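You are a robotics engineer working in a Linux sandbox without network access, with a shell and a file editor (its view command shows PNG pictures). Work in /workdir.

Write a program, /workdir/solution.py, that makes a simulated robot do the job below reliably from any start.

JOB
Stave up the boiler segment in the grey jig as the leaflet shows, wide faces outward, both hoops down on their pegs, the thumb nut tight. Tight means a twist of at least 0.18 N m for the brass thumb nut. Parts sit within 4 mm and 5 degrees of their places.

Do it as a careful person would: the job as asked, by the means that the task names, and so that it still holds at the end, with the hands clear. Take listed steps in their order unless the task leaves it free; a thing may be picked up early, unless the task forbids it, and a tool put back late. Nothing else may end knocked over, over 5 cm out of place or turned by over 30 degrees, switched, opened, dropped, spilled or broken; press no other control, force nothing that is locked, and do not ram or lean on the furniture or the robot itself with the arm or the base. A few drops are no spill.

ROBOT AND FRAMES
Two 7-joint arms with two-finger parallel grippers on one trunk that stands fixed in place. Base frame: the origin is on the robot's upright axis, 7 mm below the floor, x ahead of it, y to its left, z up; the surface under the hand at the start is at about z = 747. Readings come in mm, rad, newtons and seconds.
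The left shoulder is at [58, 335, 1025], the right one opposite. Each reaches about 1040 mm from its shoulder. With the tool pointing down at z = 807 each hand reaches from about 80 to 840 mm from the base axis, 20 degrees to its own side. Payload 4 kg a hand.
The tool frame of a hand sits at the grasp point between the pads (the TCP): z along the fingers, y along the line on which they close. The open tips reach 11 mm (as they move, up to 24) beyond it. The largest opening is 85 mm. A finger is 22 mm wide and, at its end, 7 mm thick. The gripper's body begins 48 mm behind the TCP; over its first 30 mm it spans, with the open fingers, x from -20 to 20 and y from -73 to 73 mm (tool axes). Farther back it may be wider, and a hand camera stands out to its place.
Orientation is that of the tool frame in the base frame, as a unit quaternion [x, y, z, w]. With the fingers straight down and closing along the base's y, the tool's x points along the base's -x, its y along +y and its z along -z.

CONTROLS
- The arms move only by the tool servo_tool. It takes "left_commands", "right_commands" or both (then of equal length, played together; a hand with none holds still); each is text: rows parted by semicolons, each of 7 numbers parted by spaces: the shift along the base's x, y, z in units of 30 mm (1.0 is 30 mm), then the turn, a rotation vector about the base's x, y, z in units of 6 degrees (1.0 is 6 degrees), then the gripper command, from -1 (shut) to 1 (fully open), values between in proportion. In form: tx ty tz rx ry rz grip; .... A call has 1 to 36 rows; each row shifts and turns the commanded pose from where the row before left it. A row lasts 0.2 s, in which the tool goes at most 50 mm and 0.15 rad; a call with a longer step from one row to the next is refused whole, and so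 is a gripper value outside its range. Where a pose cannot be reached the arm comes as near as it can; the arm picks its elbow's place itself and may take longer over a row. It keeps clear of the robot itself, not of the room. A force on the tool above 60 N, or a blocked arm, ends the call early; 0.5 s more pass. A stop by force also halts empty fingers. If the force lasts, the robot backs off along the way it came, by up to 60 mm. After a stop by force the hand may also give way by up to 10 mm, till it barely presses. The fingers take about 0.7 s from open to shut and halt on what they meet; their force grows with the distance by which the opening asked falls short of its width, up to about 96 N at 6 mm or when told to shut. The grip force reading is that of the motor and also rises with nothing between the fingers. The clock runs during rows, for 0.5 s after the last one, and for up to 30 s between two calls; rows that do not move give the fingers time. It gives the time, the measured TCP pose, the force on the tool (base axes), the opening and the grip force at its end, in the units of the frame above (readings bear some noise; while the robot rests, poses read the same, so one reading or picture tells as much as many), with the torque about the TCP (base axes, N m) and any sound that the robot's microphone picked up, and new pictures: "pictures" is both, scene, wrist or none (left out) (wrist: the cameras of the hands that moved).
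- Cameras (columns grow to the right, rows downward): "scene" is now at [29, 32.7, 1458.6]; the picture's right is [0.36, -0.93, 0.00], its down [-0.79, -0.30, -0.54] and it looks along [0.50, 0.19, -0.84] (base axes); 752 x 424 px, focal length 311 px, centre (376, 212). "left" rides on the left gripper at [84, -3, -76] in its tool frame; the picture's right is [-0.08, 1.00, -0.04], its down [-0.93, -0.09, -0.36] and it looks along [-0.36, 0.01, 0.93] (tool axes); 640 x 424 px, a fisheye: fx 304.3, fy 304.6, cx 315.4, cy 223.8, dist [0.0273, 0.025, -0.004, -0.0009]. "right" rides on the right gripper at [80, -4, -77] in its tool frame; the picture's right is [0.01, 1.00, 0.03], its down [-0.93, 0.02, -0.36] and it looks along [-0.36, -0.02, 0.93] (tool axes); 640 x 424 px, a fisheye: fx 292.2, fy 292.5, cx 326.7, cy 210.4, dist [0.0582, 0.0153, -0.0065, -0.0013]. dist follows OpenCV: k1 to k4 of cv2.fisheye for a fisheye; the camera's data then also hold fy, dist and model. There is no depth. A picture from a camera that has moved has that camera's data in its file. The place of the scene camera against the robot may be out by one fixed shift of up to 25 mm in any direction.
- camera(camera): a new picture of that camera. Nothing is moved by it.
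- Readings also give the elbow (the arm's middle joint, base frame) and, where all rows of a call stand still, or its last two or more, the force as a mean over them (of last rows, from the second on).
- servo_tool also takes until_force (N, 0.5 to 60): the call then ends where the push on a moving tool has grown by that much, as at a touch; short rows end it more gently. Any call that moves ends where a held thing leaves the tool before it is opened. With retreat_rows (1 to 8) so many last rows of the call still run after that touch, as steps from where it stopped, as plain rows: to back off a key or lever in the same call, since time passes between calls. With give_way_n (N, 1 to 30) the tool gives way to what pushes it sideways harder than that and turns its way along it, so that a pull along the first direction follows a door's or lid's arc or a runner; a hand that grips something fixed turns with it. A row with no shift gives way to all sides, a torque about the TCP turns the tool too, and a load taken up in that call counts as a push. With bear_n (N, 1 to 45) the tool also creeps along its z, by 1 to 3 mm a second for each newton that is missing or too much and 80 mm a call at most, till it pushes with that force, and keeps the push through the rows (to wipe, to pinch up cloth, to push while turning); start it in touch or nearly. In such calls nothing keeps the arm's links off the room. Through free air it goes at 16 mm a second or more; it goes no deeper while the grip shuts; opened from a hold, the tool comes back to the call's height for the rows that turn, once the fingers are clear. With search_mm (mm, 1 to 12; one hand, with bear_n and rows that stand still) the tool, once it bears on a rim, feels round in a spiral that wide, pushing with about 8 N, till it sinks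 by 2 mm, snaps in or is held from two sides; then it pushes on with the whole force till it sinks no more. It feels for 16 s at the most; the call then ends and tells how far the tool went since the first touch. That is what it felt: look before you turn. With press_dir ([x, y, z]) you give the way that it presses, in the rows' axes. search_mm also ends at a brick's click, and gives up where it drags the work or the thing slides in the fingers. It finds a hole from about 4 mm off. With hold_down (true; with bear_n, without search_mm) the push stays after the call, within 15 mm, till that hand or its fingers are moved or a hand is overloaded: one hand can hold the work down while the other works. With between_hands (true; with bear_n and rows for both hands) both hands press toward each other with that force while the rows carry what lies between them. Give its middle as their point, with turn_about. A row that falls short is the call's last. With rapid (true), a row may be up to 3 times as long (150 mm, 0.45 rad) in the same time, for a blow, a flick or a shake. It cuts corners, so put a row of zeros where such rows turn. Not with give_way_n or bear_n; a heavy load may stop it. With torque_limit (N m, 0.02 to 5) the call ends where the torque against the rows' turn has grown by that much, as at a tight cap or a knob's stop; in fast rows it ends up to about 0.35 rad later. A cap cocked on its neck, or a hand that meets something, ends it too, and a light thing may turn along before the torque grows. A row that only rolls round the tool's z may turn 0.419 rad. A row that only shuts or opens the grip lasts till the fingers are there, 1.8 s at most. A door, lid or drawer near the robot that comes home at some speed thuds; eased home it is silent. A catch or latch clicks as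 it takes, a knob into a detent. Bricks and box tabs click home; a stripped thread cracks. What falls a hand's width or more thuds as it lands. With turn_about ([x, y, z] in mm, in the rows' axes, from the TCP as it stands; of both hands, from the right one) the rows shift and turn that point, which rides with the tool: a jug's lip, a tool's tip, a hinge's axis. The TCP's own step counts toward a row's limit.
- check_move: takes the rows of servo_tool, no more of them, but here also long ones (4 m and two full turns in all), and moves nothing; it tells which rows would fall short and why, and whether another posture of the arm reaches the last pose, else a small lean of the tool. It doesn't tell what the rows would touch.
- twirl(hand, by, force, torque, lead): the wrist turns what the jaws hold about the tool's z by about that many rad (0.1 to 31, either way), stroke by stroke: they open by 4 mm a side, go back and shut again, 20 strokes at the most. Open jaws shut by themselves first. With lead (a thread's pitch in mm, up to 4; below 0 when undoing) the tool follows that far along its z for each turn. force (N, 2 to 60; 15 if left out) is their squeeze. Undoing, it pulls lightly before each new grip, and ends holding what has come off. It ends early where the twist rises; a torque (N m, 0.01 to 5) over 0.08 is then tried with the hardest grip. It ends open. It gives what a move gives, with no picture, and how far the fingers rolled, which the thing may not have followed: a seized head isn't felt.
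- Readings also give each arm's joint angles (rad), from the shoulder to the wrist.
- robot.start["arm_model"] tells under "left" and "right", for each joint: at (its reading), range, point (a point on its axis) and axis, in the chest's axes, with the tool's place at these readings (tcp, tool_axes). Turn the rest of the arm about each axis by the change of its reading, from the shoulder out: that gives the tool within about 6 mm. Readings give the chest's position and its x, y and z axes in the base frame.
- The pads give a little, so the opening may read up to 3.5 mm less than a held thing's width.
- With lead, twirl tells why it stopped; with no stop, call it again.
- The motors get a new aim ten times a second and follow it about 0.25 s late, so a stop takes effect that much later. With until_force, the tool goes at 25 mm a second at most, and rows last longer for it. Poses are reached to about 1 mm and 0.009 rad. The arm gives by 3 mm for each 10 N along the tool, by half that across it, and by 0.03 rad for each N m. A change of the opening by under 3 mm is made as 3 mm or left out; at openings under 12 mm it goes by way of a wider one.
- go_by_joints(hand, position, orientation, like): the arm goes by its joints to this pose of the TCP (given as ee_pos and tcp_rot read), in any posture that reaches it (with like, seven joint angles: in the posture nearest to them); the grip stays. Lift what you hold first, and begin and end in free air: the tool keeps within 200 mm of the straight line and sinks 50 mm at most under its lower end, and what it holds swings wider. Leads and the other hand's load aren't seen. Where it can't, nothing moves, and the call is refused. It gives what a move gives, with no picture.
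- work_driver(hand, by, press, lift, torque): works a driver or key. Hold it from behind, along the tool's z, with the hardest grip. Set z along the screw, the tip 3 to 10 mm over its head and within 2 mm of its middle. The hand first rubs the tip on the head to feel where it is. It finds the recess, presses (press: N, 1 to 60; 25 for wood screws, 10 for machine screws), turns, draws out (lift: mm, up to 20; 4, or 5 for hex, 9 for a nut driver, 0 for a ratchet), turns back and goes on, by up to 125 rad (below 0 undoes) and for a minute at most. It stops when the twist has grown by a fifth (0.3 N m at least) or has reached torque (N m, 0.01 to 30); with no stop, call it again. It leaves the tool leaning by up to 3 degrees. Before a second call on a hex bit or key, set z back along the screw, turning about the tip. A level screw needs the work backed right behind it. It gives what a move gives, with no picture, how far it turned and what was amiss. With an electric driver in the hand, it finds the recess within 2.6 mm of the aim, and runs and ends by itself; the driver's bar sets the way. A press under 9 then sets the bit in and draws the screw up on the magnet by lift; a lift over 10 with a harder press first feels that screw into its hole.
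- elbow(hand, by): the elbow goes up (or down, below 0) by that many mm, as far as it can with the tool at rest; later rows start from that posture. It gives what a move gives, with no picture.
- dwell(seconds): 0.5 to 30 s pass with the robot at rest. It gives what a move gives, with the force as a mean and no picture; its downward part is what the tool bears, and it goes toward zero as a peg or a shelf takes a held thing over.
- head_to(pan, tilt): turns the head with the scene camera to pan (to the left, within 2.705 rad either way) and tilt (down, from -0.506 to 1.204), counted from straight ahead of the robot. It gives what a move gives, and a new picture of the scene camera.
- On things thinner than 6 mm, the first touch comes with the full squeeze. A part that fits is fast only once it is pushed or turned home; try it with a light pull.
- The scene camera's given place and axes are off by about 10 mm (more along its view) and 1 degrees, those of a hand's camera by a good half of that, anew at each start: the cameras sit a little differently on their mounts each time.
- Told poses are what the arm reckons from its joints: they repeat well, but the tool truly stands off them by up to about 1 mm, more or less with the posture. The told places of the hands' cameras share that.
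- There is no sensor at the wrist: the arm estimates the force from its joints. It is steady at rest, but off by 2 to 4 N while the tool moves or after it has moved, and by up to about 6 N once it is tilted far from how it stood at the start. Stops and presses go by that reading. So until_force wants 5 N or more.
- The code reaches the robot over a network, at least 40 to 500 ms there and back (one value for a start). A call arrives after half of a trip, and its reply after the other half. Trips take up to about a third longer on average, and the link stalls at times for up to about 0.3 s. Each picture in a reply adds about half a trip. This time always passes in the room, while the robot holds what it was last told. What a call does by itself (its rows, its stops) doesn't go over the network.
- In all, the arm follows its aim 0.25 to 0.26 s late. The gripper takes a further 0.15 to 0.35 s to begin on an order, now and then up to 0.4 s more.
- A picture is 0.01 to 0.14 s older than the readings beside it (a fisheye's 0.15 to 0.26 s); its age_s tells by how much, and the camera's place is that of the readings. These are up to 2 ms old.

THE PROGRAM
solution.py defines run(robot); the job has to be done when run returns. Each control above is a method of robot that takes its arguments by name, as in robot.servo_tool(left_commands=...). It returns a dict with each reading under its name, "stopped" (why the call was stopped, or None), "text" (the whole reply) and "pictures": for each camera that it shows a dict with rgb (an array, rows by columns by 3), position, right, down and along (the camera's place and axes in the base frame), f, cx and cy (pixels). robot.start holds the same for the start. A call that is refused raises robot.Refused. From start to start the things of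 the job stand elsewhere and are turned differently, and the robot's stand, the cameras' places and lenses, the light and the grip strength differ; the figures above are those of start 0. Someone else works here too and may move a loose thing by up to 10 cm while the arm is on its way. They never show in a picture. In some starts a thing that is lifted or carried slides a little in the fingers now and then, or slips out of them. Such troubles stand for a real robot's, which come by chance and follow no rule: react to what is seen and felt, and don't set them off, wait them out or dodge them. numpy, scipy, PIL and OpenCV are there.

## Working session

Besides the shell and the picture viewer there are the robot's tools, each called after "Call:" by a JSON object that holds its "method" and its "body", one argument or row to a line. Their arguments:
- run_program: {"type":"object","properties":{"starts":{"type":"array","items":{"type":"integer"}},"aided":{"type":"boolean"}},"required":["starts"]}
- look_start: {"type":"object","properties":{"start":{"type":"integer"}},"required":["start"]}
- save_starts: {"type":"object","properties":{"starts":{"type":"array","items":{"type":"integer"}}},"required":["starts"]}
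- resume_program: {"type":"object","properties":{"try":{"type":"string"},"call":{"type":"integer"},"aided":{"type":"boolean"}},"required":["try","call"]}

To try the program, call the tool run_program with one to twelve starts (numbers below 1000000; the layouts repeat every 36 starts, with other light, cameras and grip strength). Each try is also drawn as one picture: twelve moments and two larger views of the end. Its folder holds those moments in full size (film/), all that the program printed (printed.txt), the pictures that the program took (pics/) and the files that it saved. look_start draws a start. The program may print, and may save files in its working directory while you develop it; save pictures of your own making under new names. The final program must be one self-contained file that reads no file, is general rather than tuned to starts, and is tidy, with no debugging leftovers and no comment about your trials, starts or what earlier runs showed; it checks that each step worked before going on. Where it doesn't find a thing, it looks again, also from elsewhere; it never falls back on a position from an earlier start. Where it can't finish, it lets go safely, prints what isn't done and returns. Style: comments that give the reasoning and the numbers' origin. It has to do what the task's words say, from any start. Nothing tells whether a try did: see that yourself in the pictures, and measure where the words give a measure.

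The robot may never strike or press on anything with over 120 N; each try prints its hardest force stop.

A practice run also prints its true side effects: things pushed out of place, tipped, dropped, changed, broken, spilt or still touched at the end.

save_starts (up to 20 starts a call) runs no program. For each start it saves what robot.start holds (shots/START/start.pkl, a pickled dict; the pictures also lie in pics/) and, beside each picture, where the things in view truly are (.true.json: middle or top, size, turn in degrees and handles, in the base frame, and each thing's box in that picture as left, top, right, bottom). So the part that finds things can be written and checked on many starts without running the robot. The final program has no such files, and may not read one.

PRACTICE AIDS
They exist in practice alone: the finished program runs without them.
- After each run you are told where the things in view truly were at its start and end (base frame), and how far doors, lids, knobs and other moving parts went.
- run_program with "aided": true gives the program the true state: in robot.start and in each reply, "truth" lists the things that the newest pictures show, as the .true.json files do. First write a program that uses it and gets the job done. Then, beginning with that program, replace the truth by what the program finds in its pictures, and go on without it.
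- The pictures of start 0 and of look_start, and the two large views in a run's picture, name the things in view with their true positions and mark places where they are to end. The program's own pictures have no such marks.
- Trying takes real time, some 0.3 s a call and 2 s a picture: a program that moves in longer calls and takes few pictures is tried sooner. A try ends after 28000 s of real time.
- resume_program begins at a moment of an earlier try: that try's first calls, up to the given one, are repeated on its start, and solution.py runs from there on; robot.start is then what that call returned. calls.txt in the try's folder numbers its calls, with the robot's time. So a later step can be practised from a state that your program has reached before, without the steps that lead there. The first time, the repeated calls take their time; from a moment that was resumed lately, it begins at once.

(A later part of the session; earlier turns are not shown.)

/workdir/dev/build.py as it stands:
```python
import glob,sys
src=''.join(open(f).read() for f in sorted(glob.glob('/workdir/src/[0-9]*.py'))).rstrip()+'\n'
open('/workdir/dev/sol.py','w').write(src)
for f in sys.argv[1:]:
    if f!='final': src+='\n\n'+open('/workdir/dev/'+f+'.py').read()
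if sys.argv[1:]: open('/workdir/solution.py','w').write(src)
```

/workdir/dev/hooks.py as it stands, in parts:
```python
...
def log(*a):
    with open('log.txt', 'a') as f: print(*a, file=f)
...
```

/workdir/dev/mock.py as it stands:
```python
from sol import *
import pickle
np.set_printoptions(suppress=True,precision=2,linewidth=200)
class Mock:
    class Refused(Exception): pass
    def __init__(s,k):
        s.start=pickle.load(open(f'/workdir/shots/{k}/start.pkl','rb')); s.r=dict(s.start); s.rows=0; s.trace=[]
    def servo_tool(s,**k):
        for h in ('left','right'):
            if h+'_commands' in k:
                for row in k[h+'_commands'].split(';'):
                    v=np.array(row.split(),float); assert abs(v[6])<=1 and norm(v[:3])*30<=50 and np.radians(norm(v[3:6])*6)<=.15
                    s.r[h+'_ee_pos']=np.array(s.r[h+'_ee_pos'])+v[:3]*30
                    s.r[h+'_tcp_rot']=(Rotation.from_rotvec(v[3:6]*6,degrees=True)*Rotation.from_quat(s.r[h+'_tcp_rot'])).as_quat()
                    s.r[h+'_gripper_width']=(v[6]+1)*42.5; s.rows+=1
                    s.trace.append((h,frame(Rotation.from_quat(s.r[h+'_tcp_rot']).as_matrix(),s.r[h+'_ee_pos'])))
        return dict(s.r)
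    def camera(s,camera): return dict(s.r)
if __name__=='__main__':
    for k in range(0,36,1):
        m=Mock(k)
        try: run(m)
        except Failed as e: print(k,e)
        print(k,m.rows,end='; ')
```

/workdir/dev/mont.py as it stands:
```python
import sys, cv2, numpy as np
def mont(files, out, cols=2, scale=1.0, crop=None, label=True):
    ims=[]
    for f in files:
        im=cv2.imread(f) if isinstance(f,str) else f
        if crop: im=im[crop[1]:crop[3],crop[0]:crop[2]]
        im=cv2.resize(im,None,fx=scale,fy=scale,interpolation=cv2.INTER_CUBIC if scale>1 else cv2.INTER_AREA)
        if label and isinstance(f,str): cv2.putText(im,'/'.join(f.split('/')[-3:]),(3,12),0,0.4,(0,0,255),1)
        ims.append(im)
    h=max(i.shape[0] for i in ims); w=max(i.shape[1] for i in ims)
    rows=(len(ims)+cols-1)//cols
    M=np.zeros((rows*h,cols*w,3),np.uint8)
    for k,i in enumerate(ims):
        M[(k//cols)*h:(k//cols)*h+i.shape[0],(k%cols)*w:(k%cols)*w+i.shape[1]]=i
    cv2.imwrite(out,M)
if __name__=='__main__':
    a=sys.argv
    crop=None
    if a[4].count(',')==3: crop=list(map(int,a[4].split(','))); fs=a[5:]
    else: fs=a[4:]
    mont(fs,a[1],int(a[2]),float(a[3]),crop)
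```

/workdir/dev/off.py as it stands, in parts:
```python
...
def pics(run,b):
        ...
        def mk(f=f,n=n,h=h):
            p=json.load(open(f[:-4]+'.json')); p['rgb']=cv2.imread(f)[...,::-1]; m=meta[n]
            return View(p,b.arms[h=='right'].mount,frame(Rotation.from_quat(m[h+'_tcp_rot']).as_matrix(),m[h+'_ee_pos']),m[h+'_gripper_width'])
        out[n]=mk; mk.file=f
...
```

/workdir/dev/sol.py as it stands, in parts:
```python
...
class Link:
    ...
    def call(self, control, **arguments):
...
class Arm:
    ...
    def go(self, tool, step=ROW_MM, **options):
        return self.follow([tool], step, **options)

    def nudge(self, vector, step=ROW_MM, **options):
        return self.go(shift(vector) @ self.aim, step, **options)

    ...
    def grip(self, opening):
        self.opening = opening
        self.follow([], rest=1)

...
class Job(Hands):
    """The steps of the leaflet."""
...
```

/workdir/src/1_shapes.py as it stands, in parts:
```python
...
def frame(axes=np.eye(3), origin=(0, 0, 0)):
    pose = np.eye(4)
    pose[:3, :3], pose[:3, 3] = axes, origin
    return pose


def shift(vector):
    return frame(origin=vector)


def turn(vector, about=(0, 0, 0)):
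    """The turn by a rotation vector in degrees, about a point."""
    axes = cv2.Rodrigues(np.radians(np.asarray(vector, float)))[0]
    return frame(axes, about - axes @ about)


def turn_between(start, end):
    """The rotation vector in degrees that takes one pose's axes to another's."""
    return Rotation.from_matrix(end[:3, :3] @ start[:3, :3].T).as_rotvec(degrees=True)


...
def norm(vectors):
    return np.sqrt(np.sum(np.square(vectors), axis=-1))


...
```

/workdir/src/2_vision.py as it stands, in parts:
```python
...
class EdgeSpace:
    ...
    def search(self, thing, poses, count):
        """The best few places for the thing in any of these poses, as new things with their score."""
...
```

Call:
{"method": "run_program", "body": {
  "starts": [0,21,28]
}}

```text
start 0: the program ran to its end; ended at 322 s after 195 calls; force stops 0; side effects: none; picture: runs/011_start0/film.png
truly, at the start (base frame, mm): bossed former middle [557.0, 269.0, 759.0], turned -69.0 degrees; bossed former middle [311.0, -77.0, 759.0], turned 123.0 degrees; long spacer sleeve middle [426.0, 123.0, 773.0], turned 45.0 degrees; bevelled stave middle [668.0, 243.0, 794.0], turned -130.0 degrees; bevelled stave middle [646.0, 217.0, 794.0], turned -130.0 degrees; bevelled stave middle [625.0, 190.0, 794.0], turned -130.0 degrees; bevelled stave middle [700.0, 216.0, 794.0], turned -130.0 degrees; bevelled stave middle [678.0, 190.0, 794.0], turned -130.0 degrees; bevelled stave middle [657.0, 164.0, 794.0], turned -130.0 degrees; bevelled stave middle [441.0, -31.0, 794.0], turned -130.0 degrees; bevelled stave middle [419.0, -58.0, 794.0], turned -130.0 degrees; bevelled stave middle [398.0, -84.0, 794.0], turned -130.0 degrees; bevelled stave middle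 [473.0, -58.0, 794.0], turned -130.0 degrees; bevelled stave middle [451.0, -84.0, 794.0], turned -130.0 degrees; bevelled stave middle [430.0, -110.0, 794.0], turned -130.0 degrees; clamping hoop middle [751.0, 92.0, 754.0], turned -139.0 degrees
truly, at the end (base frame, mm): bossed former middle [556.0, 60.0, 773.0], turned -99.0 degrees; bossed former middle [311.0, -77.0, 759.0], turned 123.0 degrees; long spacer sleeve middle [556.0, 60.0, 810.0], turned 76.0 degrees; bevelled stave middle [581.0, 92.0, 804.0], turned 143.0 degrees; bevelled stave middle [601.0, 55.0, 819.0], turned 81.0 degrees; bevelled stave middle [584.0, 221.0, 758.0], turned -128.0 degrees; bevelled stave middle [594.0, 76.0, 804.0], turned 113.0 degrees; bevelled stave middle [678.0, 190.0, 794.0], turned -130.0 degrees; bevelled stave middle [562.0, 100.0, 804.0], turned 172.0 degrees; bevelled stave middle [588.0, 33.0, 804.0], turned 51.0 degrees; bevelled stave middle [419.0, -58.0, 794.0], turned -130.0 degrees; bevelled stave middle [398.0, -84.0, 794.0], turned -130.0 degrees; bevelled stave middle [473.0, -58.0, 794.0], turned -130.0 degrees; bevelled stave middle [541.0, 98.0, 804.0], turned -158.0 degrees; bevelled stave middle [430.0, -110.0, 794.0], turned -130.0 degrees; clamping hoop middle [751.0, 92.0, 754.0], turned -139.0 degrees
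n.py", line 1221, in bring
    self.search_for(thing, loss.place)
    ~~~~~~~~~~~~~~~^^^^^^^^^^^^^^^^^^^
  File "solution.py", line 1383, in wrapped
    r = f(*a, **k)
  File "solution.py", line 1009, in search_for
    raise Failed(f"a {thing.shape.name} is lost")
<run_path>.Failed: a stave is lost

start 21: the program ran to its end; ended at 826 s after 348 calls; force stops 0; side effects: the hand isn't clear of bs nut; picture: runs/011_start21/film.png
truly, at the start (base frame, mm): bossed former middle [295.0, 215.0, 756.0], turned -108.0 degrees; bossed former middle [319.0, -220.0, 756.0], turned -126.0 degrees; long spacer sleeve middle [325.0, -105.0, 769.0], turned -113.0 degrees; bevelled stave middle [422.0, 211.0, 791.0], turned -95.0 degrees; bevelled stave middle [420.0, 177.0, 791.0], turned -95.0 degrees; bevelled stave middle [417.0, 144.0, 791.0], turned -95.0 degrees; bevelled stave middle [464.0, 207.0, 791.0], turned -95.0 degrees; bevelled stave middle [461.0, 174.0, 791.0], turned -95.0 degrees; bevelled stave middle [458.0, 140.0, 791.0], turned -95.0 degrees; bevelled stave middle [392.0, -144.0, 791.0], turned -95.0 degrees; bevelled stave middle [389.0, -177.0, 791.0], turned -95.0 degrees; bevelled stave middle [386.0, -211.0, 791.0], turned -95.0 degrees; bevelled stave middle [433.0, -147.0, 791.0], turned -95.0 degrees; bevelled stave middle [430.0, -181.0, 791.0], turned -95.0 degrees; bevelled stave middle [427.0, -215.0, 791.0], turned -95.0 degrees; clamping hoop middle [545.0, 150.0, 750.0], turned -87.0 degrees
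truly, at the end (base frame, mm): bossed former middle [435.0, -3.0, 769.0], turned -39.0 degrees; bossed former middle [435.0, -2.0, 844.0], turned -71.0 degrees; long spacer sleeve middle [435.0, -3.0, 807.0], turned -80.0 degrees; bevelled stave middle [457.0, 32.0, 800.0], turned 147.0 degrees; bevelled stave middle [471.0, 16.0, 800.0], turned 117.0 degrees; bevelled stave middle [395.0, 0.0, 800.0], turned -92.0 degrees; bevelled stave middle [476.0, -4.0, 800.0], turned 88.0 degrees; bevelled stave middle [469.0, -24.0, 800.0], turned 58.0 degrees; bevelled stave middle [396.0, -80.0, 762.0], turned -20.0 degrees; bevelled stave middle [322.0, -67.0, 754.0], turned -69.0 degrees; bevelled stave middle [406.0, -26.0, 774.0], turned 85.0 degrees; bevelled stave middle [433.0, -43.0, 800.0], turned -4.0 degrees; bevelled stave middle [401.0, 20.0, 800.0], turned -123.0 degrees; bevelled stave middle [417.0, 34.0, 800.0], turned -154.0 degrees; clamping hoop middle [435.0, -2.0, 792.0], turned 177.0 degrees; clamping hoop middle [435.0, -2.0, 818.0], turned -92.0 degrees

start 28: the program ran to its end; ended at 843 s after 375 calls; force stops 0; side effects: none; picture: runs/011_start28/film.png
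truly, at the start (base frame, mm): bossed former middle [521.0, 201.0, 743.0], turned 166.0 degrees; bossed former middle [488.0, -140.0, 743.0], turned -111.0 degrees; long spacer sleeve middle [499.0, -12.0, 757.0], turned 45.0 degrees; bevelled stave middle [627.0, 220.0, 780.0], turned -93.0 degrees; bevelled stave middle [625.0, 185.0, 780.0], turned -93.0 degrees; bevelled stave middle [623.0, 149.0, 780.0], turned -93.0 degrees; bevelled stave middle [670.0, 218.0, 780.0], turned -93.0 degrees; bevelled stave middle [668.0, 182.0, 780.0], turned -93.0 degrees; bevelled stave middle [666.0, 146.0, 780.0], turned -93.0 degrees; bevelled stave middle [607.0, -135.0, 780.0], turned -93.0 degrees; bevelled stave middle [605.0, -171.0, 780.0], turned -93.0 degrees; bevelled stave middle [603.0, -207.0, 780.0], turned -93.0 degrees; bevelled stave middle [650.0, -138.0, 780.0], turned -93.0 degrees; bevelled stave middle [648.0, -173.0, 780.0], turned -93.0 degrees; bevelled stave middle [646.0, -209.0, 780.0], turned -93.0 degrees; clamping hoop middle [745.0, 177.0, 737.0], turned -79.0 degrees
truly, at the end (base frame, mm): bossed former middle [646.0, 5.0, 837.0], turned 134.0 degrees; bevelled stave middle [610.0, 28.0, 790.0], turned -123.0 degrees; bevelled stave middle [626.0, 43.0, 790.0], turned -154.0 degrees; bevelled stave middle [695.0, -92.0, 744.0], turned 22.0 degrees; bevelled stave middle [649.0, 48.0, 790.0], turned 175.0 degrees; bevelled stave middle [685.0, 24.0, 790.0], turned 115.0 degrees; bevelled stave middle [608.0, -14.0, 790.0], turned -63.0 degrees; bevelled stave middle [528.0, -21.0, 733.0], turned 21.0 degrees; bevelled stave middle [690.0, 2.0, 790.0], turned 87.0 degrees; bevelled stave middle [603.0, 8.0, 790.0], turned -93.0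 degrees; bevelled stave middle [622.0, -31.0, 790.0], turned -34.0 degrees; bevelled stave middle [682.0, -19.0, 790.0], turned 54.0 degrees; clamping hoop middle [672.0, 8.0, 823.0], turned -79.0 degrees; clamping hoop middle [662.0, 10.0, 854.0], turned -156.0 degrees; brass thumb nut middle [880.0, -99.0, 739.0], turned 75.0 degrees; filler wax stick middle [495.0, 294.0, 754.0], turned -113.0 degrees
", line 1221, in bring
    self.search_for(thing, loss.place)
    ~~~~~~~~~~~~~~~^^^^^^^^^^^^^^^^^^^
  File "solution.py", line 1383, in wrapped
    r = f(*a, **k)
  File "solution.py", line 1009, in search_for
    raise Failed(f"a {thing.shape.name} is lost")
<run_path>.Failed: a thumb nut is lost
```

```bash
cd /workdir; for r in runs/011*; do echo $r; grep -v '^#\|^     off' $r/log.txt | cut -c1-130 | awk '/^PICK/{printf "\n%s",$0;next}{printf " |%s",$0}' | sed 's/  confirm [a-z ]*/c /g; s/  inhand [a-z ]*/h /g; s/, /,/g; s/-0\.0/0/g; s/0\.0/0/g' | cut -c1-260; echo; done
```

```text
runs/011_start0
 |SURVEY size 1.004 [556.78  601 759.26] [('jig',0.88,0,0),('rack',0.74,178.0,-10),('rack',0.71,-178.0,-10),('
PICK former left 0.58 tilt 30 at [-161. -132.   12.] to [ 0.  0. 13.] |c 0.71 [-0.5,-1.4,0,0,0,0] |h 0.81 0.76 [1.4,1.2,1.4,-0.1,0.2,0] |c 0.68 [0.5,-0.3,-0.1,0,0,0]
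PICK sleeve left 03 tilt 0 at [  34. -141.   26.] to [ 0.  0. 37.] |c 0.93 [-0.7,-0.5,0,0,0,0] |h 0.81 0.71 [0.9,-0.6,-0.5,0,0.2,0] |c 0.79 [-0.7,-0.4,0,0,0,0]
PICK stave left 1.13 tilt 24 at [178.  11.  48.] to [-21. -36.  13.] |c 0.91 [0.5,0.1,0.1,-0.1,0,0.3] |h 0.9 0.73 [0.3,-0.3,-1.2,0.1,0,0] |c 0.76 [0.1,0,0,-1.2,0,0.4]
PICK stave left 1.56 tilt 16 at [-144.   11.   48.] to [-36. -21.  13.] |c 0.76 [1.0,0.7,0.2,-0.3,0.1,0.6] |h 0.87 0.89 [1.7,-0.2,0.1,0.1,-0.5,0] |c 0.84 [0.5,0.4,0.1,-1.3,0.1,-0.3]
PICK stave left 1.74 tilt 8 at [-212.  -31.   48.] to [-41.   0.  13.] |c 0.71 [-0.1,0.3,0,-0.1,0,0.6] |h 0.9 0.78 [0.7,-0.7,-0.1,0.1,0,0] |c 0.76 [-0.3,1.0,0,0.2,0,0.6]
PICK stave left 1.84 tilt 8 at [-212.   11.   48.] to [-36.  21.  13.] |c 0.74 [0.3,1.5,0,0.2,0.1,-0.2] |h 0.85 0.72 [0,-0.8,-0.2,0,0.1,0] |c 0.82 [0.2,0.7,0,-0.9,0,0.9]
PICK stave left 1.48 tilt 16 at [-178.  -31.   48.] to [-21.  36.  13.] |c 0.83 [0.4,0.6,0.1,-0.2,0,0.2] |h 0.86 0.82 [0.3,-0.5,-0.8,0,0,0] |c 0.8 [0.1,0.7,0,-2.5,0,0.4]
PICK stave left 1.33 tilt 24 at [144. -31.  48.] to [ 0. 41. 13.] |c 0.71 [0.3,0.3,0.1,0,0,0.2] |h 0.88 0.75 [0.8,-0.3,-0.6,0,-0.1,0] |c 0.64 [0.3,-0.3,0,-0.1,0,3.2]
PICK stave left 1.32 tilt 24 at [-144.  -31.   48.] to [21. 36. 13.] |c 0.78 [-0.2,0.5,0,-0.2,0,0] |LOST stave [-146.  -29.  167.] |c 0.62 [-0.2,-0.1,0,-2.3,0,0] |c 0.44 [0.2,-0.1,0,-0.8,0,-0.2] |FOUND 0.44 [-144.1  -28.1   47.7] axes z [ 0.   06  1.  ]
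PICK stave left 1.47 tilt 16 at [-144.  -28.   48.] to [21. 36. 13.] |c 0.25 [0,0,0,0,0,0] |LOST stave [-144.  -28.   48.] |c 0.66 [0.6,-0.2,0,0,0,0.2] |c 0.41 [0,0,0,0,0,0] |Traceback (most recent call last): |  File "solution.py",line 1212,in bring |    self

runs/011_start21
 |SURVEY size 0.992 [434.7   -2.78 755.67] [('jig',0.9,0,0),('rack',0.77,-178.0,-10),('rack',0.73,178.0,-10),('f
PICK former left 0.62 tilt 30 at [-204. -158.   12.] to [ 0.  0. 12.] |c 0.76 [0.2,-0.3,-0.1,0,0,0] |h 0.88 0.58 [-0.2,-0.6,0.2,-0.3,0.5,0] |c 0.9 [-1.0,0.1,-0.1,0,0,0]
PICK sleeve left 03 tilt 0 at [ 111. -101.   25.] to [ 0.  0. 37.] |c 0.87 [0.3,0.6,-0.1,0,0,0] |h 0.81 0.69 [-0.8,0.3,-1.7,0.4,0.6,0] |c 0.82 [0.5,-0.3,0,0,0,0]
PICK stave left 1.13 tilt 24 at [178.  11.  47.] to [-20. -35.  12.] |c 0.87 [0.5,0.1,0,0,0,-0.4] |h 0.81 0.93 [-0.2,0.1,0.1,0,0.1,0] |c 1.0 [0.4,-0.6,0,0.2,0.1,0.4]
PICK stave left 1.16 tilt 24 at [212.  11.  47.] to [-35. -20.  12.] |c 0.87 [0.4,0.7,0,0,0,-0.8] |h 0.8 0.87 [-0.2,0.3,-0.1,0.1,0.1,0] |c 0.99 [0.3,-0.3,0,-0.1,0,-0.8]
PICK stave left 1.23 tilt 24 at [-144.   11.   47.] to [-41.   0.  12.] |c 0.76 [0.2,0,0,0.1,0,-0.7] |h 0.84 0.91 [0.5,0.5,-1.2,-0.1,-0.3,0] |c 0.91 [0,-0.3,0,-0.4,0,-0.2]
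PICK stave left 1.33 tilt 16 at [-212.  -31.   47.] to [-35.  20.  12.] |c 0.9 [0.1,-1.0,0,-0.2,0,-0.8] |h 0.88 0.86 [-0.9,0.5,-1.9,0,0.2,0] |c 0.99 [0.2,-0.7,0,-0.1,0,0]
PICK stave left 1.47 tilt 16 at [-178.  -31.   47.] to [-20.  35.  12.] |c 0.74 [-0.2,-0.1,0,0.3,0,0.6] |h 0.84 0.77 [-0.9,0.3,0.6,-0.1,0.2,0] |c 0.89 [-0.5,0.1,-0.1,0.4,0,-0.4]
PICK stave left 1.29 tilt 24 at [-212.   11.   47.] to [ 0. 41. 12.] |c 0.8 [0.1,0.3,0,0.3,0,0.6] |h 0.88 0.95 [0.6,0.5,-1.1,0,-0.5,0] |c 0.84 [0.5,-0.2,0.1,-0.3,0,0.6]
PICK stave left 1.36 tilt 24 at [-178.   11.   47.] to [20. 35. 12.] |c 0.8 [-0.3,-0.2,-0.1,0.2,0,0] |h 0.84 0.84 [0.4,0.6,-1.3,-0.1,-0.4,0] |c 0.87 [1.1,-0.6,0.2,0,0.1,0.3]
PICK stave left 1.38 tilt 16 at [211. -31.  47.] to [35. 20. 12.] |c 0.85 [0.5,-0.5,0,-0.4,0,0.7] |h 0.66 0.94 [1.9,-0.2,-0.3,0,-0.2,0] |c 0.42 [0,0,0,0,0,0]
PICK stave left 1.34 tilt 16 at [144.  11.  47.] to [41.  0. 12.] |c 0.75 [0.2,0.5,0,-0.2,0,0.4] |h 0.74 0.83 [0.4,0,0.3,0,-0.2,0] |c 0.74 [0,-0.1,0,0.3,0,-0.2]
PICK stave left 1.25 tilt 16 at [144. -30.  47.] to [ 35. -20.  12.] |c 0.84 [0.5,0.3,0,-0.1,0,-0.6] |h 0.75 0.7 [0.4,0.2,0.4,0,-0.2,0] |c 0.75 [-0.1,-0.7,0,0.1,0,0.2]
PICK stave left 1.26 tilt 16 at [178. -30.  47.] to [ 20. -35.  12.] |c 0.86 [0.3,0.2,0,-0.2,0,0.3] |h 0.77 0.75 [0.6,-0.1,0.5,-0.1,-0.1,0] |c 0.24 [0,0,0,0,0,0]
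PICK stave left 0.35 tilt 6 at [-144.  -31.   47.] to [  0. -41.  12.] |c 0.74 [0,-0.1,0,0,0,-0.1] |h 0.65 0.83 [0.5,-0.6,0.7,-0.2,-0.2,0] |c 0.59 [-0.2,-0.1,0,0.1,0,0.1]
PICK former left 03 tilt 0 at [226. -97.  12.] to [ 0.  0. 87.] |c 0.65 [0.5,0.2,-0.4,0,0,0] |h 0.68 0.78 [0,-0.7,-0.1,0.1,0,0] |c 0.76 [-0.2,-0.3,0,0,0,0]
PICK hoop left 0.2 tilt 10 at [-162.   96.    6.] to [ 0.  0. 40.] |c 0.76 [0.1,0.4,0.1,0,0,0] |h 0.73 0.73 [1.1,-0.2,-0.4,0,-0.3,0.2] |c 0.77 [0.7,0.3,0,0,0,-0.4]
PICK hoop left 1.45 tilt 10 at [193. 151.   6.] to [ 0.  0. 67.] |c 0.69 [-0.2,1.1,0.1,0,0,0] |h 0.65 0.26 [0.2,0,0.2,0,0.1,0] |c 0.59 [-0.5,-2.9,0,-0.1,0,-1.9]
PICK thumb nut left 0.15 tilt 0 at [  44. -160.   10.] to [  0.   0. 126.] |c 0.76 [0.3,1.0,0,0,0,0] |h 0.52 07 [-0.1,0.4,0.4,0,0,0] |cpu 17.911568182

runs/011_start28
 |SURVEY size 1.055 [646.32   4.87 744.14] [('jig',0.89,0,0),('rack',0.78,178.0,-10),('rack',0.71,-178.0,-10),(
PICK former left 0.63 tilt 30 at [ 153. -150.   13.] to [ 0. -0. 13.] |c 09 [0,0,0,0,0,0] |LOST former [ 153. -150.   13.] |FOUND 09 [ 228.6 -124.5   13.1] axes z [0. 0. 1.]
PICK former right 0.73 tilt 30 at [ 229. -124.   13.] to [ 0. -0. 13.] |c 0.8 [-0.3,-0.4,0.1,0,0,0] |h 0.86 0.71 [-0.1,0.5,-0.2,-0.3,-0.3,0] |c 0.82 [-0.4,0.1,0,0,0,0]
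PICK sleeve right 0.16 tilt 15 at [  26. -146.   27.] to [ 0. -0. 39.] |c 0.85 [0.3,-0.5,-0.1,0,0,0] |h 0.81 0.79 [1.1,-1.5,0.4,-0.1,-0.1,0] |c 0.73 [-0.2,-0.3,0,0,0,0]
PICK stave left 1.57 tilt 24 at [-214.  -32.   50.] to [-22. -38.  13.] |c 0.8 [0,-0.4,0,-0.2,0,0.3] |h 0.86 0.97 [1.6,-0.4,0.3,-0.2,-0.2,0] |c 0.88 [-0.4,-0.1,-0.1,0,0,-0.8]
PICK stave left 1.8 tilt 8 at [-178.  -32.   50.] to [-38. -22.  13.] |c 0.86 [0.1,0.5,0,0.1,0,-0.2] |h 0.85 0.87 [1.5,0.4,-1.0,0.1,-0.2,0.1] |c 0.62 [-0.5,0,0,0,0,-0.2]
PICK stave left 1.9 tilt 8 at [-214.   12.   50.] to [-43.   0.  13.] |c 0.83 [-0.1,-0.4,0,-0.3,0,0.1] |h 0.79 0.79 [1.7,0.1,0.9,0,0.1,0] |c 0.85 [0.8,0.5,0.1,-0.4,0.1,0.1]
PICK stave left 2.14 tilt 8 at [-142.   12.   50.] to [-38.  22.  13.] |c 0.73 [0.3,0.4,0,0.1,0,-0.4] |h 0.84 0.8 [1.2,0.3,0.8,0,-0.1,0] |c 0.52 [0.3,0.9,0,0.1,0,0.6]
PICK stave left 2.67 tilt 8 at [-178.   12.   50.] to [-22.  38.  13.] |c 0.77 [0.3,-0.5,0,-0.2,0,-1.2] |h 0.86 0.68 [0.5,0.4,0.3,0,0.3,0] |c 0.96 [0.9,-0.9,0.1,0.3,0.1,0.8]
PICK stave right 1.94 tilt 24 at [214. -32.  50.] to [ 0. 43. 13.] |c 0.75 [0.2,0.8,0.1,0.6,0,-0.8] |h 0.86 0.75 [-0.4,0.2,-0.2,0,0.2,0] |c 0.79 [0.1,0.1,0,-0.3,0,-0.5]
PICK stave right 1.87 tilt 24 at [214.  12.  50.] to [22. 38. 13.] |c 1.0 [0,-0.3,0,-0.2,0,0.5] |h 0.78 0.88 [0,0.2,0.9,0,-0.2,0] |c 0.9 [-0.2,0,0,0.6,0,-0.4]
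PICK stave left 1.9 tilt 24 at [-142.  -32.   50.] to [38. 22. 13.] |c 0.75 [0.2,-1.0,0,-0.7,0,0.4] |h 0.72 0.75 [0.3,0,-0.1,0,-0.1,0] |c 0.89 [-0.4,-0.2,0,0.1,-0.1,-1.4]
PICK stave left 1.4 tilt 24 at [178. -32.  50.] to [43. -0. 13.] |c 1.0 [0.1,-0.8,0,-0.5,0,0.4] |h 0.75 0.5 [0.7,0.2,-0.1,0,0.1,0] |c 0.42 [-0.2,-0.4,0,-2.4,0,0.1]
PICK stave right 1.63 tilt 16 at [178.  12.  50.] to [ 38. -22.  13.] |c 0.69 [0.2,0.6,0,0.5,0,-1.0] |h 0.86 0.85 [-1.4,0.5,-0.6,0.1,0.5,0] |c 0.74 [-0.7,0.3,-0.1,-0.4,-0.1,2.3]
PICK stave right 1.24 tilt 24 at [142. -32.  50.] to [ 22. -38.  13.] |c 0.73 [0.1,-0.1,0,-0.1,0,0.6] |h 0.75 0.67 [0,0.4,-0.8,0.1,-0.1,0] |c 0.82 [0.1,0.1,0,-0.3,0,-0.1]
PICK stave right 0.39 tilt 6 at [142.  12.  50.] to [  0. -43.  13.] |c 0.88 [0,0.1,0,-0.1,0,0.5] |h 0.76 0.74 [-1.3,0.9,-0.6,0.2,0.4,0] |c 0.76 [-0.4,-0.2,0,0.6,-0.1,1.1]
PICK former right 0.17 tilt 15 at [-189. -136.   13.] to [ 0. -0. 93.] |c 0.67 [-0.3,-0.7,-0.1,0,0,0] |h 0.73 0.69 [-0.4,0.6,-0.6,0,0,0] |c 0.71 [0.2,0,0,0,0,0]
PICK hoop left 0.79 tilt 10 at [-177.   88.    7.] to [ 0. -0. 43.] |c 0.68 [-0.1,-0.2,-0.3,0,0,0] |h 0.68 0.65 [-0.5,-0.6,1.5,0,-0.7,-0.1] |c 0.18 [0,0,0,0,0,0]
PICK hoop right 2.61 tilt 10 at [199. 122.   7.] to [ 0. -0. 71.] |c 0.68 [0.3,0.2,0.2,0,0,0.1] |h 0.34 0.65 [0.8,0.2,1.0,0,0.6,0] |c 0.57 [-0.6,3.0,0.8,0.4,-0.2,-2.0]
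PICK thumb nut right 0.92 tilt 0 at [ -70. -131.   10.] to [  0.  -0. 134.] |c 0.74 [0.6,-0.2,0.1,0,0,0] |h 0.52 0.15 [-1.0,0.3,-0.3,0,0,0] |LOST thumb nut [ -5.  -6. 143.] |Traceback (most recent call last): |  File "solution.py",line 1215,in bring |    put(p
```

```bash
cd /workdir/dev; cat > ins.py <<'EOF'
import sys,re,glob
for f in sorted(glob.glob(f'/workdir/runs/{sys.argv[1]}*/log.txt')):
    print(f.split('/')[-2]); L=open(f).read().split('\n'); row=[]
    for i,l in enumerate(L):
        if l.startswith('PICK'): head=l.split()[2][0]+l.split()[5]; row=[]
        if l.startswith('#') and 'put_stave' in l or 'lower/carry' in l:
            if L[i+1].startswith('     off'):
                o=eval(L[i+1][8:]); F=eval(re.search(r'F (\[.*?\])',l).group(1))
                row.append('%g,%g,%g'%tuple(o[:3])+' f%.0f/%.0f'%((F[0]**2+F[1]**2)**.5,F[2])+'!'*('stopped' in l))
        if l.startswith('#') and 'put_stave/view' in l: print(l.split()[0],head,' | '.join(row[2:]))
EOF
python3 ins.py 011; grep -n 'twirl\|put_nut\|feel_in' ../runs/011_start21/log.txt | sed 's/j \[[^]]*\]//' | cut -c1-420
```

```text
011_start0
#80 l24 -0.8,-0.9,-0.7 f3/2 | -1.6,-0.2,-0.6 f2/2 | -1.2,-0.5,-0.8 f3/1 | -1.2,-0.3,-0 f2/1 | -1.7,0.1,1.7 f0/5
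#98 l16 -1.1,-1.5,-0.8 f2/2 | -1.7,-1,-0.7 f2/2 | -1.1,-0.7,-1 f3/2 | -1.1,1,-0.3 f3/2 | -0.3,0.1,3.5 f3/8
#116 l8 -0.1,-1.7,-0.8 f3/3 | 0.1,-0.7,0 f3/1 | -0.1,-0.8,-0.7 f2/0 | -0.6,0.4,0.2 f2/1 | -0.7,0.1,2.5 f1/7
#134 l8 -0.1,-2,-1 f1/1 | -0.4,-1.9,-0.7 f2/-0 | -1.1,-0.9,0.1 f3/2 | -1,0.5,0.5 f4/3 | -1.3,0.4,2.8 f5/8
#152 l16 1.1,-2.8,-0.4 f1/2 | 1.2,-3,0.1 f2/-1 | 1.1,-3.2,1.5 f2/4 | 1.2,-1.6,1.9 f1/6 | 0.7,-3,17.6 f1/2!
#170 l24 1.8,-1.9,-0.3 f1/1 | 1.7,-1.9,-0.4 f2/0 | 1.4,-2.3,1.5 f1/5 | 1.9,-1,1.9 f2/5 | 0.4,-0.1,17 f4/2!
011_start21
#78 l24 0,0.4,1.1 f1/-1 | 0.2,0.1,0.7 f3/-1 | -0.4,-0.1,0.8 f1/-1 | 0.1,0.8,1.1 f1/-1 | 0,0.7,4.1 f2/7
#96 l24 -0.7,0.4,0.5 f3/-1 | -0.2,-0.6,0.5 f2/1 | -0.4,0.4,0.5 f1/0 | -0.4,0.7,1.1 f2/-1 | -0.4,0.7,4.6 f4/9
#114 l24 -2.1,-0.3,1.8 f2/-1 | -1.3,-0.1,2 f1/-0 | -2,0.1,1.1 f1/0 | -1.9,0.5,2 f2/1 | -1.2,0.7,3.8 f5/5
#132 l16 -1.2,-0.5,1.8 f3/-1 | -1.1,-0.4,2.6 f2/-0 | -1.2,-0.5,1.4 f3/-1 | -1.7,-0,2 f3/-0 | -0.3,0.4,3.1 f3/3
#150 l16 -0.5,-0.7,0.6 f2/1 | -0.7,-0.8,1 f4/-1 | -0.4,-0.7,0.9 f2/1 | -0.1,-0.3,1.2 f3/-1 | -0.2,0,4.6 f2/8
#168 l24 2.2,-1.2,1.4 f1/-1 | 1.2,-1.4,1.2 f2/0 | 1.6,-1.1,1.4 f1/-2 | 0.9,-0.1,1.8 f2/0 | 0.6,0.5,3 f4/5
#186 l24 2.5,-0.8,1.2 f2/0 | 2.3,-0.8,1.2 f2/0 | 1.8,0,0.3 f1/-0 | 1.6,1,1.2 f2/1 | 0.4,1,2.9 f4/2
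#204 l16 2.6,1.3,0.5 f1/2 | 2.9,1.2,0.6 f2/0 | 2.8,1.3,0.5 f2/0 | 2.9,1.2,0.8 f2/2 | 2.6,1,13.4 f1/1!
#222 l16 1.1,2,0.6 f1/-0 | 0.5,-1.1,1.3 f3/2 | 2.3,0.6,3.4 f2/5 | 1.9,1.1,3.2 f1/6 | 1.5,1.3,18.5 f1/2!
#240 l16 -0.8,2.8,-0.5 f1/1 | -1,2.8,-0.4 f0/0 | -0.4,2.7,7.4 f1/1! | 0.2,4,7.6 f5/16 | 0.4,2.9,23.1 f2/3!
#258 l16 -2.1,1.7,2.6 f2/1 | -1.6,2.2,2.8 f2/0 | -1.1,2.1,10.3 f1/2! | 0.3,4.1,10 f3/20 | 0.4,2.8,25.8 f1/3!
#276 l6 -2.6,0,5.6 f1/-1 | -2.2,0.6,5.6 f1/0 | -2.1,0.5,5.4 f1/2 | -2.4,0.6,6.1 f2/1 | -1.8,0.8,16.4 f2/3!
011_start28
#92 l24 -2.1,1.2,0.5 f0/2 | -1.7,0.8,0.6 f2/2 | -1.7,0.5,0.4 f1/2 | -1.6,0.9,0.4 f1/2 | -1.7,1,3.7 f2/7
#110 l8 -2.4,-0.1,0.8 f3/0 | -2.7,-0.2,1.1 f2/1 | -2.7,0.1,0.5 f3/-0 | -2.2,0.7,1.3 f3/0 | -1.9,0.7,3 f3/4
#128 l8 -2.3,-2.5,0.4 f3/0 | -2.1,-2.1,0.5 f2/-1 | -2,-1,0.9 f3/0 | -1.6,0.4,1.2 f4/1 | -1.6,0.1,4.5 f5/3
#146 l8 -2.7,-3.3,1.1 f2/-0 | -2.8,-3.6,0.9 f0/1 | -3.2,-3.6,4 f3/5 | -3.7,-2.1,4.6 f3/6 | -3.8,-2.4,20.6 f2/1!
#164 l8 -2.2,-3.9,-0.4 f2/3 | -1.9,-4.8,-0.7 f2/2 | -2.2,-5.2,2.9 f1/6 | -2.6,-3.9,3.2 f1/6 | -2.9,-4.1,19.2 f1/2!
#183 r24 -0.6,0.3,0.6 f3/1 | -0,0.1,0.4 f3/-1 | 0.5,0.2,0.2 f2/-0 | -0.4,0.1,0.5 f3/0 | -0.1,-0,3.7 f2/5
#201 r24 -1.1,-0.3,-0.2 f1/-1 | -0.3,-0.1,0.5 f1/-1 | -1.1,-0.3,0.2 f4/0 | -0.4,0.7,0.3 f4/-0 | -0.4,0.3,3.8 f3/4
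#220 l24 4.2,-0.8,0 f3/-0 | 3.3,-2.6,0.9 f3/1 | 4.5,-2.5,2.8 f3/4 | 4.4,-0.8,3.2 f2/4 | 4.6,-1.4,19.3 f2/-0!
#238 l24 3,1.2,-1.1 f3/-1 | 2.9,1.5,-0.6 f2/-1 | 4,0.5,1.6 f3/4 | 4,2,2 f3/3 | 4.2,1.6,18 f3/2!
#257 r16 -0.6,-2,-0.1 f3/0 | -1.4,-0.9,0.8 f2/-1 | -0.2,-0.8,0.4 f1/1 | -0.3,0.2,1.6 f2/2 | 0.1,0.6,3.3 f2/5
#275 r24 0.3,-0.9,-0 f1/1 | -0.3,-1.2,-0.4 f1/-0 | 0.4,-0.7,0.7 f2/1 | 0.3,1.1,0.9 f3/3 | 0.9,0.5,3.1 f2/6
#293 r6 -0.2,-0.5,-0.1 f2/-0 | -0.1,-0.5,0.6 f0/-1 | 0.1,-0.4,0.2 f1/-0 | 0.3,0.2,0.7 f1/-0 | -0.3,0.7,3.2 f1/4
462:#302 480.8 l servo slide_on/feel_in [367.7, 3.6, 811.4] F [1.0, 2.2, 9.7] w 15.1 95.7  the left tool went since the first touch: [-2.7, -0.4, -51.4]
465:#304 492.3 l servo slide_on/feel_in [367.4, 5.8, 810.7] F [-0.6, -0.1, -0.1] w 15.1 95.8  the left tool went since the first touch: [-0.4, 2.0, -0.5] stopped in row 3 (left hand): it sank and bears again, or is held from two sides; the commanded pose is now the measured one
489:#320 533.5 l servo slide_on/feel_in [442.8, 64.4, 837.3] F [-6.5, 4.9, 9.7] w 15.1 96.1  the left tool went since the first touch: [0.7, -0.5, 0.0]
492:#322 547.3 l servo slide_on/feel_in [435.0, 65.6, 837.4] F [5.1, -5.2, 3.8] w 15.1 96.0  the left tool went since the first touch: [-8.4, 1.3, -0.1]
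495:#324 564.9 l servo slide_on/feel_in [438.3, 65.2, 837.2] F [-2.4, 2.2, 9.0] w 15.1 95.5  the left tool went since the first touch: [3.2, -0.4, 0.1]
511:#336 582.7 l servo put_nut/carry [430.8, -1.8, 900.2] F [-1.8, -0.3, -0.9] w 31.5 95.5 
513:#337 584.2 l servo put_nut/carry [431.0, -1.7, 897.9] F [-0.4, 1.1, 1.5] w 31.5 95.7  stopped in row 5 (left hand): touch
515:#338 584.2 l camer put_nut/view [431.0, -1.7, 897.9] F [-0.4, 1.1, 1.5] w 31.5 95.7 
516:#339 588.9 l servo put_nut/feel_in [431.7, -4.1, 891.3] F [1.0, 0.1, 2.1] w 31.5 96.0  the left tool went since the first touch: [0.9, -2.3, -6.6] stopped in row 3 (left hand): it sank and bears again, or is held from two sides; the commanded pose is now the measured one
517:#340 588.9 l camer put_nut/view [431.7, -4.1, 891.3] F [1.0, 0.1, 2.1] w 31.5 96.0 
518:#341 656.9 l twirl bring/put_nut [435.1, -2.8, 887.6] F [-0.1, -0.3, -0.4] w 47.2 0.1  fingers rolled: 14.137 strokes: 6
519:#342 656.9 l camer put_nut/view [435.1, -2.8, 887.6] F [-0.1, -0.3, -0.4] w 47.2 0.1 
520:#343 722.1 l twirl bring/put_nut [434.4, -2.4, 885.4] F [1.3, -0.7, -0.4] w 47.2 0.0  fingers rolled: 12.566 strokes: 5
521:#344 722.1 l camer put_nut/view [434.4, -2.4, 885.4] F [1.3, -0.7, -0.4] w 47.2 0.0 
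522:#345 786.7 l twirl bring/put_nut [434.6, -3.0, 883.2] F [1.3, 0.4, 0.0] w 47.2 0.0  fingers rolled: 12.566 strokes: 5
523:#346 786.7 l camer put_nut/view [434.6, -3.0, 883.2] F [1.3, 0.4, 0.0] w 47.2 0.0 
524:#347 825.9 l twirl bring/put_nut [435.7, -1.6, 882.7] F [-0.2, -0.5, -0.3] w 47.2 0.1  fingers rolled: 3.368 strokes: 4 stopped: the twist at the wrist rose to the torque asked for
525:#348 825.9 l camer put_nut/view [435.7, -1.6, 882.7] F [-0.2, -0.5, -0.3] w 47.2 0.1 
```

```bash
cd /workdir/dev; python3 - <<'EOF'
from off import *
for r in ('011_start21','011_start28'):
    S=pickle.load(open(f'../runs/{r}/states.pkl','rb')); M=pickle.load(open(f'../runs/{r}/meta.pkl','rb')); o=[]
    for n in sorted(S)[:26]:
        m=M[n]; h='left' if 'left_ee_pos' in m else 'right'; aim=S[n]['aims'][h=='right'][0]; t=frame(Rotation.from_quat(m[h+'_tcp_rot']).as_matrix(),m[h+'_ee_pos'])
        o.append(f"{n}{h[0]} {(t-aim)[:3,3].round(1).tolist()} {norm(turn_between(aim,t)):.1f}".replace(', ',','))
    print(' | '.join(o))
EOF
sed -n '/^#79 /,/^#100 /p' ../runs/011_start21/log.txt | grep '^#' | cut -c1-150
```

```text
32l [0.7,-1.0,0.2] 0.1 | 34l [-0.2,-0.7,0.0] 0.3 | 39l [-0.0,-0.0,-0.1] 0.1 | 46l [0.1,-0.2,1.4] 0.4 | 48l [-0.5,-0.4,0.8] 0.2 | 53l [0.8,0.4,1.4] 0.5 | 60l [0.4,0.1,1.4] 0.2 | 62l [-0.1,-0.1,0.5] 0.1 | 67l [0.4,0.2,0.5] 0.2 | 78l [0.1,-0.4,0.7] 0.1 | 80l [0.2,-0.0,1.0] 0.2 | 85l [0.1,0.5,0.3] 0.1 | 96l [0.5,0.1,1.3] 0.3 | 98l [1.5,0.4,1.7] 0.3 | 103l [1.9,0.1,1.7] 0.2 | 114l [2.3,0.2,1.5] 0.4 | 116l [1.7,-0.1,2.4] 0.2 | 121l [1.4,-1.2,1.1] 0.2 | 132l [2.0,-0.6,2.0] 0.2 | 134l [2.1,-0.6,0.8] 0.1 | 139l [1.1,-0.9,0.9] 0.2 | 150l [1.2,0.5,0.9] 0.3 | 152l [1.8,1.0,1.3] 0.1 | 157l [1.6,2.3,1.3] 0.2 | 168l [1.8,1.9,1.4] 0.4 | 170l [2.9,1.4,0.8] 0.2
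32l [1.0,0.7,-0.7] 0.2 | 34l [2.0,1.4,-0.2] 0.2 | 45r [1.1,0.6,-0.8] 0.3 | 50r [1.9,0.4,-0.5] 0.1 | 57r [2.0,-0.2,-0.9] 0.2 | 59r [1.2,-0.2,-2.1] 0.1 | 64r [2.0,0.3,-1.0] 0.1 | 73r [0.4,0.3,0.0] 0.2 | 76l [1.9,1.2,0.2] 0.5 | 81l [2.5,1.3,0.2] 0.2 | 92l [2.5,1.6,0.5] 0.3 | 94l [2.1,1.4,0.7] 0.3 | 99l [1.9,1.3,0.7] 0.2 | 110l [2.4,1.2,0.8] 0.5 | 112l [2.7,1.9,0.8] 0.2 | 117l [3.5,1.6,0.0] 0.4 | 128l [3.8,2.7,0.8] 0.4 | 130l [4.3,2.0,0.2] 0.4 | 135l [5.1,1.0,0.6] 0.3 | 146l [5.2,1.9,0.9] 0.2 | 148l [4.7,0.9,-0.2] 0.4 | 153l [5.2,0.7,-0.3] 0.3 | 164l [5.6,0.1,0.1] 0.5 | 167r [-0.6,0.2,-0.3] 0.3 | 172r [-1.0,-0.2,-0.8] 0.4 | 183r [-0.2,-0.4,0.2] 0.4
#79 143.8 l servo pick/travel [428.2, -203.4, 881.1] F [0.1, -1.2, 0.9] w 20.8 0.0 j [0.5, 0.9, -0.7, 1.4, 0.3, 0.7, 0.6]
#80 143.8 l camer pick/view [428.2, -203.4, 881.1] F [0.1, -1.2, 0.9] w 20.8 0.0 j [0.5, 0.9, -0.7, 1.4, 0.3, 0.7, 0.6]
#81 144.8 l servo bring/pick [429.5, -204.0, 870.8] F [-1.4, -1.4, -1.2] w 20.8 0.0 j [0.5, 0.9, -0.7, 1.4, 0.3, 0.7, 0.6]
#82 146.8 l servo bring/pick [428.9, -203.9, 841.0] F [0.3, -0.9, 1.1] w 20.8 0.0 j [0.5, 0.9, -0.6, 1.4, 0.3, 0.7, 0.6]
#83 148.2 l servo pick/grip [428.9, -204.0, 840.9] F [-0.1, -0.8, 0.4] w 4.8 91.7 j [0.5, 0.9, -0.6, 1.4, 0.3, 0.7, 0.6]
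#84 149.4 l servo bring/pick [428.8, -203.7, 861.6] F [-1.8, 0.2, 0.1] w 4.8 92.6 j [0.5, 0.9, -0.7, 1.4, 0.3, 0.7, 0.6]
#85 153.0 l servo bring/travel [427.6, 39.5, 949.4] F [1.1, -1.4, -1.3] w 4.8 92.1 j [-0.1, 0.9, -1.1, 1.3, 0.3, 1.4, 1.8]
#86 153.0 l camer measure_load/view [427.6, 39.5, 949.4] F [1.1, -1.4, -1.3] w 4.8 92.1 j [-0.1, 0.9, -1.1, 1.3, 0.3, 1.4, 1.8]
#87 154.0 l servo put_stave/carry [428.6, 44.2, 945.9] F [-0.9, 0.6, 0.0] w 4.8 91.9 j [-0.1, 0.9, -1.1, 1.3, 0.3, 1.4, 1.8]
#88 155.6 l servo put_stave/carry [428.0, 45.2, 879.0] F [0.0, -2.3, -0.5] w 4.8 92.1 j [-0.1, 1.0, -1.0, 1.4, 0.4, 1.3, 1.8]
#89 156.6 l servo put_stave/carry [428.6, 44.8, 871.9] F [-0.9, -2.6, -0.9] w 4.8 92.6 j [-0.1, 1.0, -1.0, 1.4, 0.4, 1.3, 1.8]
#90 157.8 l servo put_stave/carry [427.7, 38.6, 869.9] F [0.2, -1.7, 1.2] w 4.8 92.4 j [-0.0, 1.0, -1.0, 1.4, 0.4, 1.2, 1.8]
#91 159.2 l servo put_stave/carry [428.3, 37.8, 862.1] F [-0.3, -0.9, 0.5] w 4.8 91.9 j [-0.0, 1.0, -1.0, 1.4, 0.4, 1.2, 1.8]
#92 160.0 l servo put_stave/carry [427.7, 39.3, 862.2] F [-0.2, -1.5, -0.7] w 4.8 92.2 j [-0.0, 1.0, -1.0, 1.4, 0.4, 1.2, 1.8]
#93 161.4 l servo lower/carry [427.9, 39.0, 850.4] F [-3.9, -1.7, 9.4] w 4.8 91.7 j [-0.0, 1.0, -1.0, 1.5, 0.4, 1.2, 1.8]
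#94 163.0 l servo release/grip [427.7, 39.1, 850.4] F [-3.4, -1.9, 0.9] w 12.8 0.0 j [-0.0, 1.0, -1.0, 1.5, 0.4, 1.2, 1.8]
#95 164.6 l servo put_stave/release [427.5, 39.5, 892.1] F [-1.2, -2.0, -0.7] w 13.2 0.2 j [-0.0, 0.9, -1.0, 1.4, 0.4, 1.3, 1.8]
#96 164.6 l camer put_stave/view [427.5, 39.5, 892.1] F [-1.2, -2.0, -0.7] w 13.2 0.2 j [-0.0, 0.9, -1.0, 1.4, 0.4, 1.3, 1.8]
#97 173.5 l servo pick/travel [460.3, 151.7, 881.4] F [-0.2, 0.0, 0.8] w 20.8 0.0 j [0.1, 0.5, -0.0, 1.9, -0.6, 0.8, -1.2]
#98 173.5 l camer pick/view [460.3, 151.7, 881.4] F [-0.2, 0.0, 0.8] w 20.8 0.0 j [0.1, 0.5, -0.0, 1.9, -0.6, 0.8, -1.2]
#99 174.5 l servo bring/pick [460.7, 151.5, 871.2] F [0.0, 0.0, 1.0] w 20.8 0.1 j [0.1, 0.5, -0.0, 1.9, -0.6, 0.8, -1.2]
#100 176.5 l servo bring/pick [461.1, 151.6, 841.1] F [-0.4, 0.8, 0.6] w 20.8 0.0 j [0.1, 0.6, -0.0, 1.9, -0.6, 0.7, -1.1]
```

```bash
cd /workdir/dev; cat > exp.py <<'EOF'
def _run0(robot):
    j=Job(robot); a=j.arms[0]; home=a.aim.copy()
    def e(tag):
        a.go(shift((0,0,30))@home,15); a.go(home,15,rest=2); log('E',tag,(a.tool-a.aim)[:3,3].round(1),turn_between(a.aim,a.tool).round(1))
    e('start'); e('again')
    a.nudge((4.3,0,0),0.12); log('E small',(a.tool-a.aim)[:3,3].round(1)); e('after small')
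    for i in range(8): a.nudge((0,10,0),5,until_force=9); a.nudge((0,-10,0),5)
    e('until')
    for i in range(8): a.nudge((0,80,0),45); a.nudge((0,-80,0),12,rest=2)
    e('fast/slow')
    for i in range(6): a.nudge((20,0,0),12); a.grip(30); a.opening=85; a.nudge((-20,0,0),12)
    e('grip')
    for i in range(4): a.go(shift((0,100,-50))@home@turn((0,0,-120))@turn((20,0,0))); a.go(home,rest=1)
    e('turn')
    for i in range(4): a.go(shift((0,100,-50))@home@turn((0,0,-120))@turn((20,0,0)),rest=3); a.go(home,rest=3)
    e('turn rest')
    for i in range(8):
        a.nudge((0.3,0,0),5,rest=1); log('E step',(a.tool-home)[:3,3].round(1),(a.aim-home)[:3,3].round(1))
    for i in range(3):
        j.link.call('dwell',seconds=1); log('E dwell',(a.tool-home)[:3,3].round(1))
EOF
python3 build.py hooks exp
```

```text
(no output)
```

Call:
{"method": "run_program", "body": {
  "starts": [21],
  "aided": true
}}

```text
start 21: the program ran to its end; ended at 177 s after 94 calls; force stops 0; side effects: none; picture: runs/012_start21/film.png
truly, at the start (base frame, mm): bossed former middle [295.0, 215.0, 756.0], turned -108.0 degrees; bossed former middle [319.0, -220.0, 756.0], turned -126.0 degrees; long spacer sleeve middle [325.0, -105.0, 769.0], turned -113.0 degrees; bevelled stave middle [422.0, 211.0, 791.0], turned -95.0 degrees; bevelled stave middle [420.0, 177.0, 791.0], turned -95.0 degrees; bevelled stave middle [417.0, 144.0, 791.0], turned -95.0 degrees; bevelled stave middle [464.0, 207.0, 791.0], turned -95.0 degrees; bevelled stave middle [461.0, 174.0, 791.0], turned -95.0 degrees; bevelled stave middle [458.0, 140.0, 791.0], turned -95.0 degrees; bevelled stave middle [392.0, -144.0, 791.0], turned -95.0 degrees; bevelled stave middle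 [389.0, -177.0, 791.0], turned -95.0 degrees; bevelled stave middle [386.0, -211.0, 791.0], turned -95.0 degrees; bevelled stave middle [433.0, -147.0, 791.0], turned -95.0 degrees; bevelled stave middle [430.0, -181.0, 791.0], turned -95.0 degrees; bevelled stave middle [427.0, -215.0, 791.0], turned -95.0 degrees; clamping hoop middle [545.0, 150.0, 750.0], turned -87.0 degrees
truly, at the end (base frame, mm): bossed former middle [295.0, 215.0, 756.0], turned -108.0 degrees; bossed former middle [319.0, -220.0, 756.0], turned -126.0 degrees; long spacer sleeve middle [325.0, -105.0, 769.0], turned -113.0 degrees; bevelled stave middle [422.0, 211.0, 791.0], turned -95.0 degrees; bevelled stave middle [420.0, 177.0, 791.0], turned -95.0 degrees; bevelled stave middle [417.0, 144.0, 791.0], turned -95.0 degrees; bevelled stave middle [464.0, 207.0, 791.0], turned -95.0 degrees; bevelled stave middle [461.0, 174.0, 791.0], turned -95.0 degrees; bevelled stave middle [458.0, 140.0, 791.0], turned -95.0 degrees; bevelled stave middle [392.0, -144.0, 791.0], turned -95.0 degrees; bevelled stave middle [389.0, -177.0, 791.0], turned -95.0 degrees; bevelled stave middle [386.0, -211.0, 791.0], turned -95.0 degrees; bevelled stave middle [433.0, -147.0, 791.0], turned -95.0 degrees; bevelled stave middle [430.0, -181.0, 791.0], turned -95.0 degrees; bevelled stave middle [427.0, -215.0, 791.0], turned -95.0 degrees; clamping hoop middle [545.0, 150.0, 750.0], turned -87.0 degrees
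```

```bash
cd /workdir; grep -v '^#' runs/012_start21/log.txt
```

```text
E start [ 0.  -0.1 -0.1] [0. 0. 0.]
E again [-0.1 -0.3  0.1] [0. 0. 0.]
E small [-0.3  0.2  0.2]
E after small [-0.3 -0.2 -0.3] [0. 0. 0.]
E until [-0.3  0.1  0.4] [0. 0. 0.]
E fast/slow [-0.7  1.8  0.1] [0. 0. 0.]
E grip [-0.8  1.4  0.1] [ 0.2 -0.1 -0.2]
E turn [-0.7  1.3  0.1] [-0.2  0.1 -0.1]
E turn rest [-0.7  1.6 -0.2] [-0.1  0.1 -0. ]
E step [-0.7  1.6 -0.1] [0.3 0.  0. ]
E step [0.4 1.  0. ] [0.6 0.  0. ]
E step [0.4 1.1 0. ] [0.9 0.  0. ]
E step [0.4 1.1 0. ] [1.2 0.  0. ]
E step [0.4 1.1 0. ] [1.5 0.  0. ]
E step [ 1.6  1.9 -0.1] [1.8 0.  0. ]
E step [1.6 1.9 0. ] [2.1 0.  0. ]
E step [1.6 1.9 0. ] [2.4 0.  0. ]
E dwell [1.6 1.9 0. ]
E dwell [1.6 1.9 0. ]
E dwell [1.6 1.9 0. ]
cpu 0.22689171000000002
```

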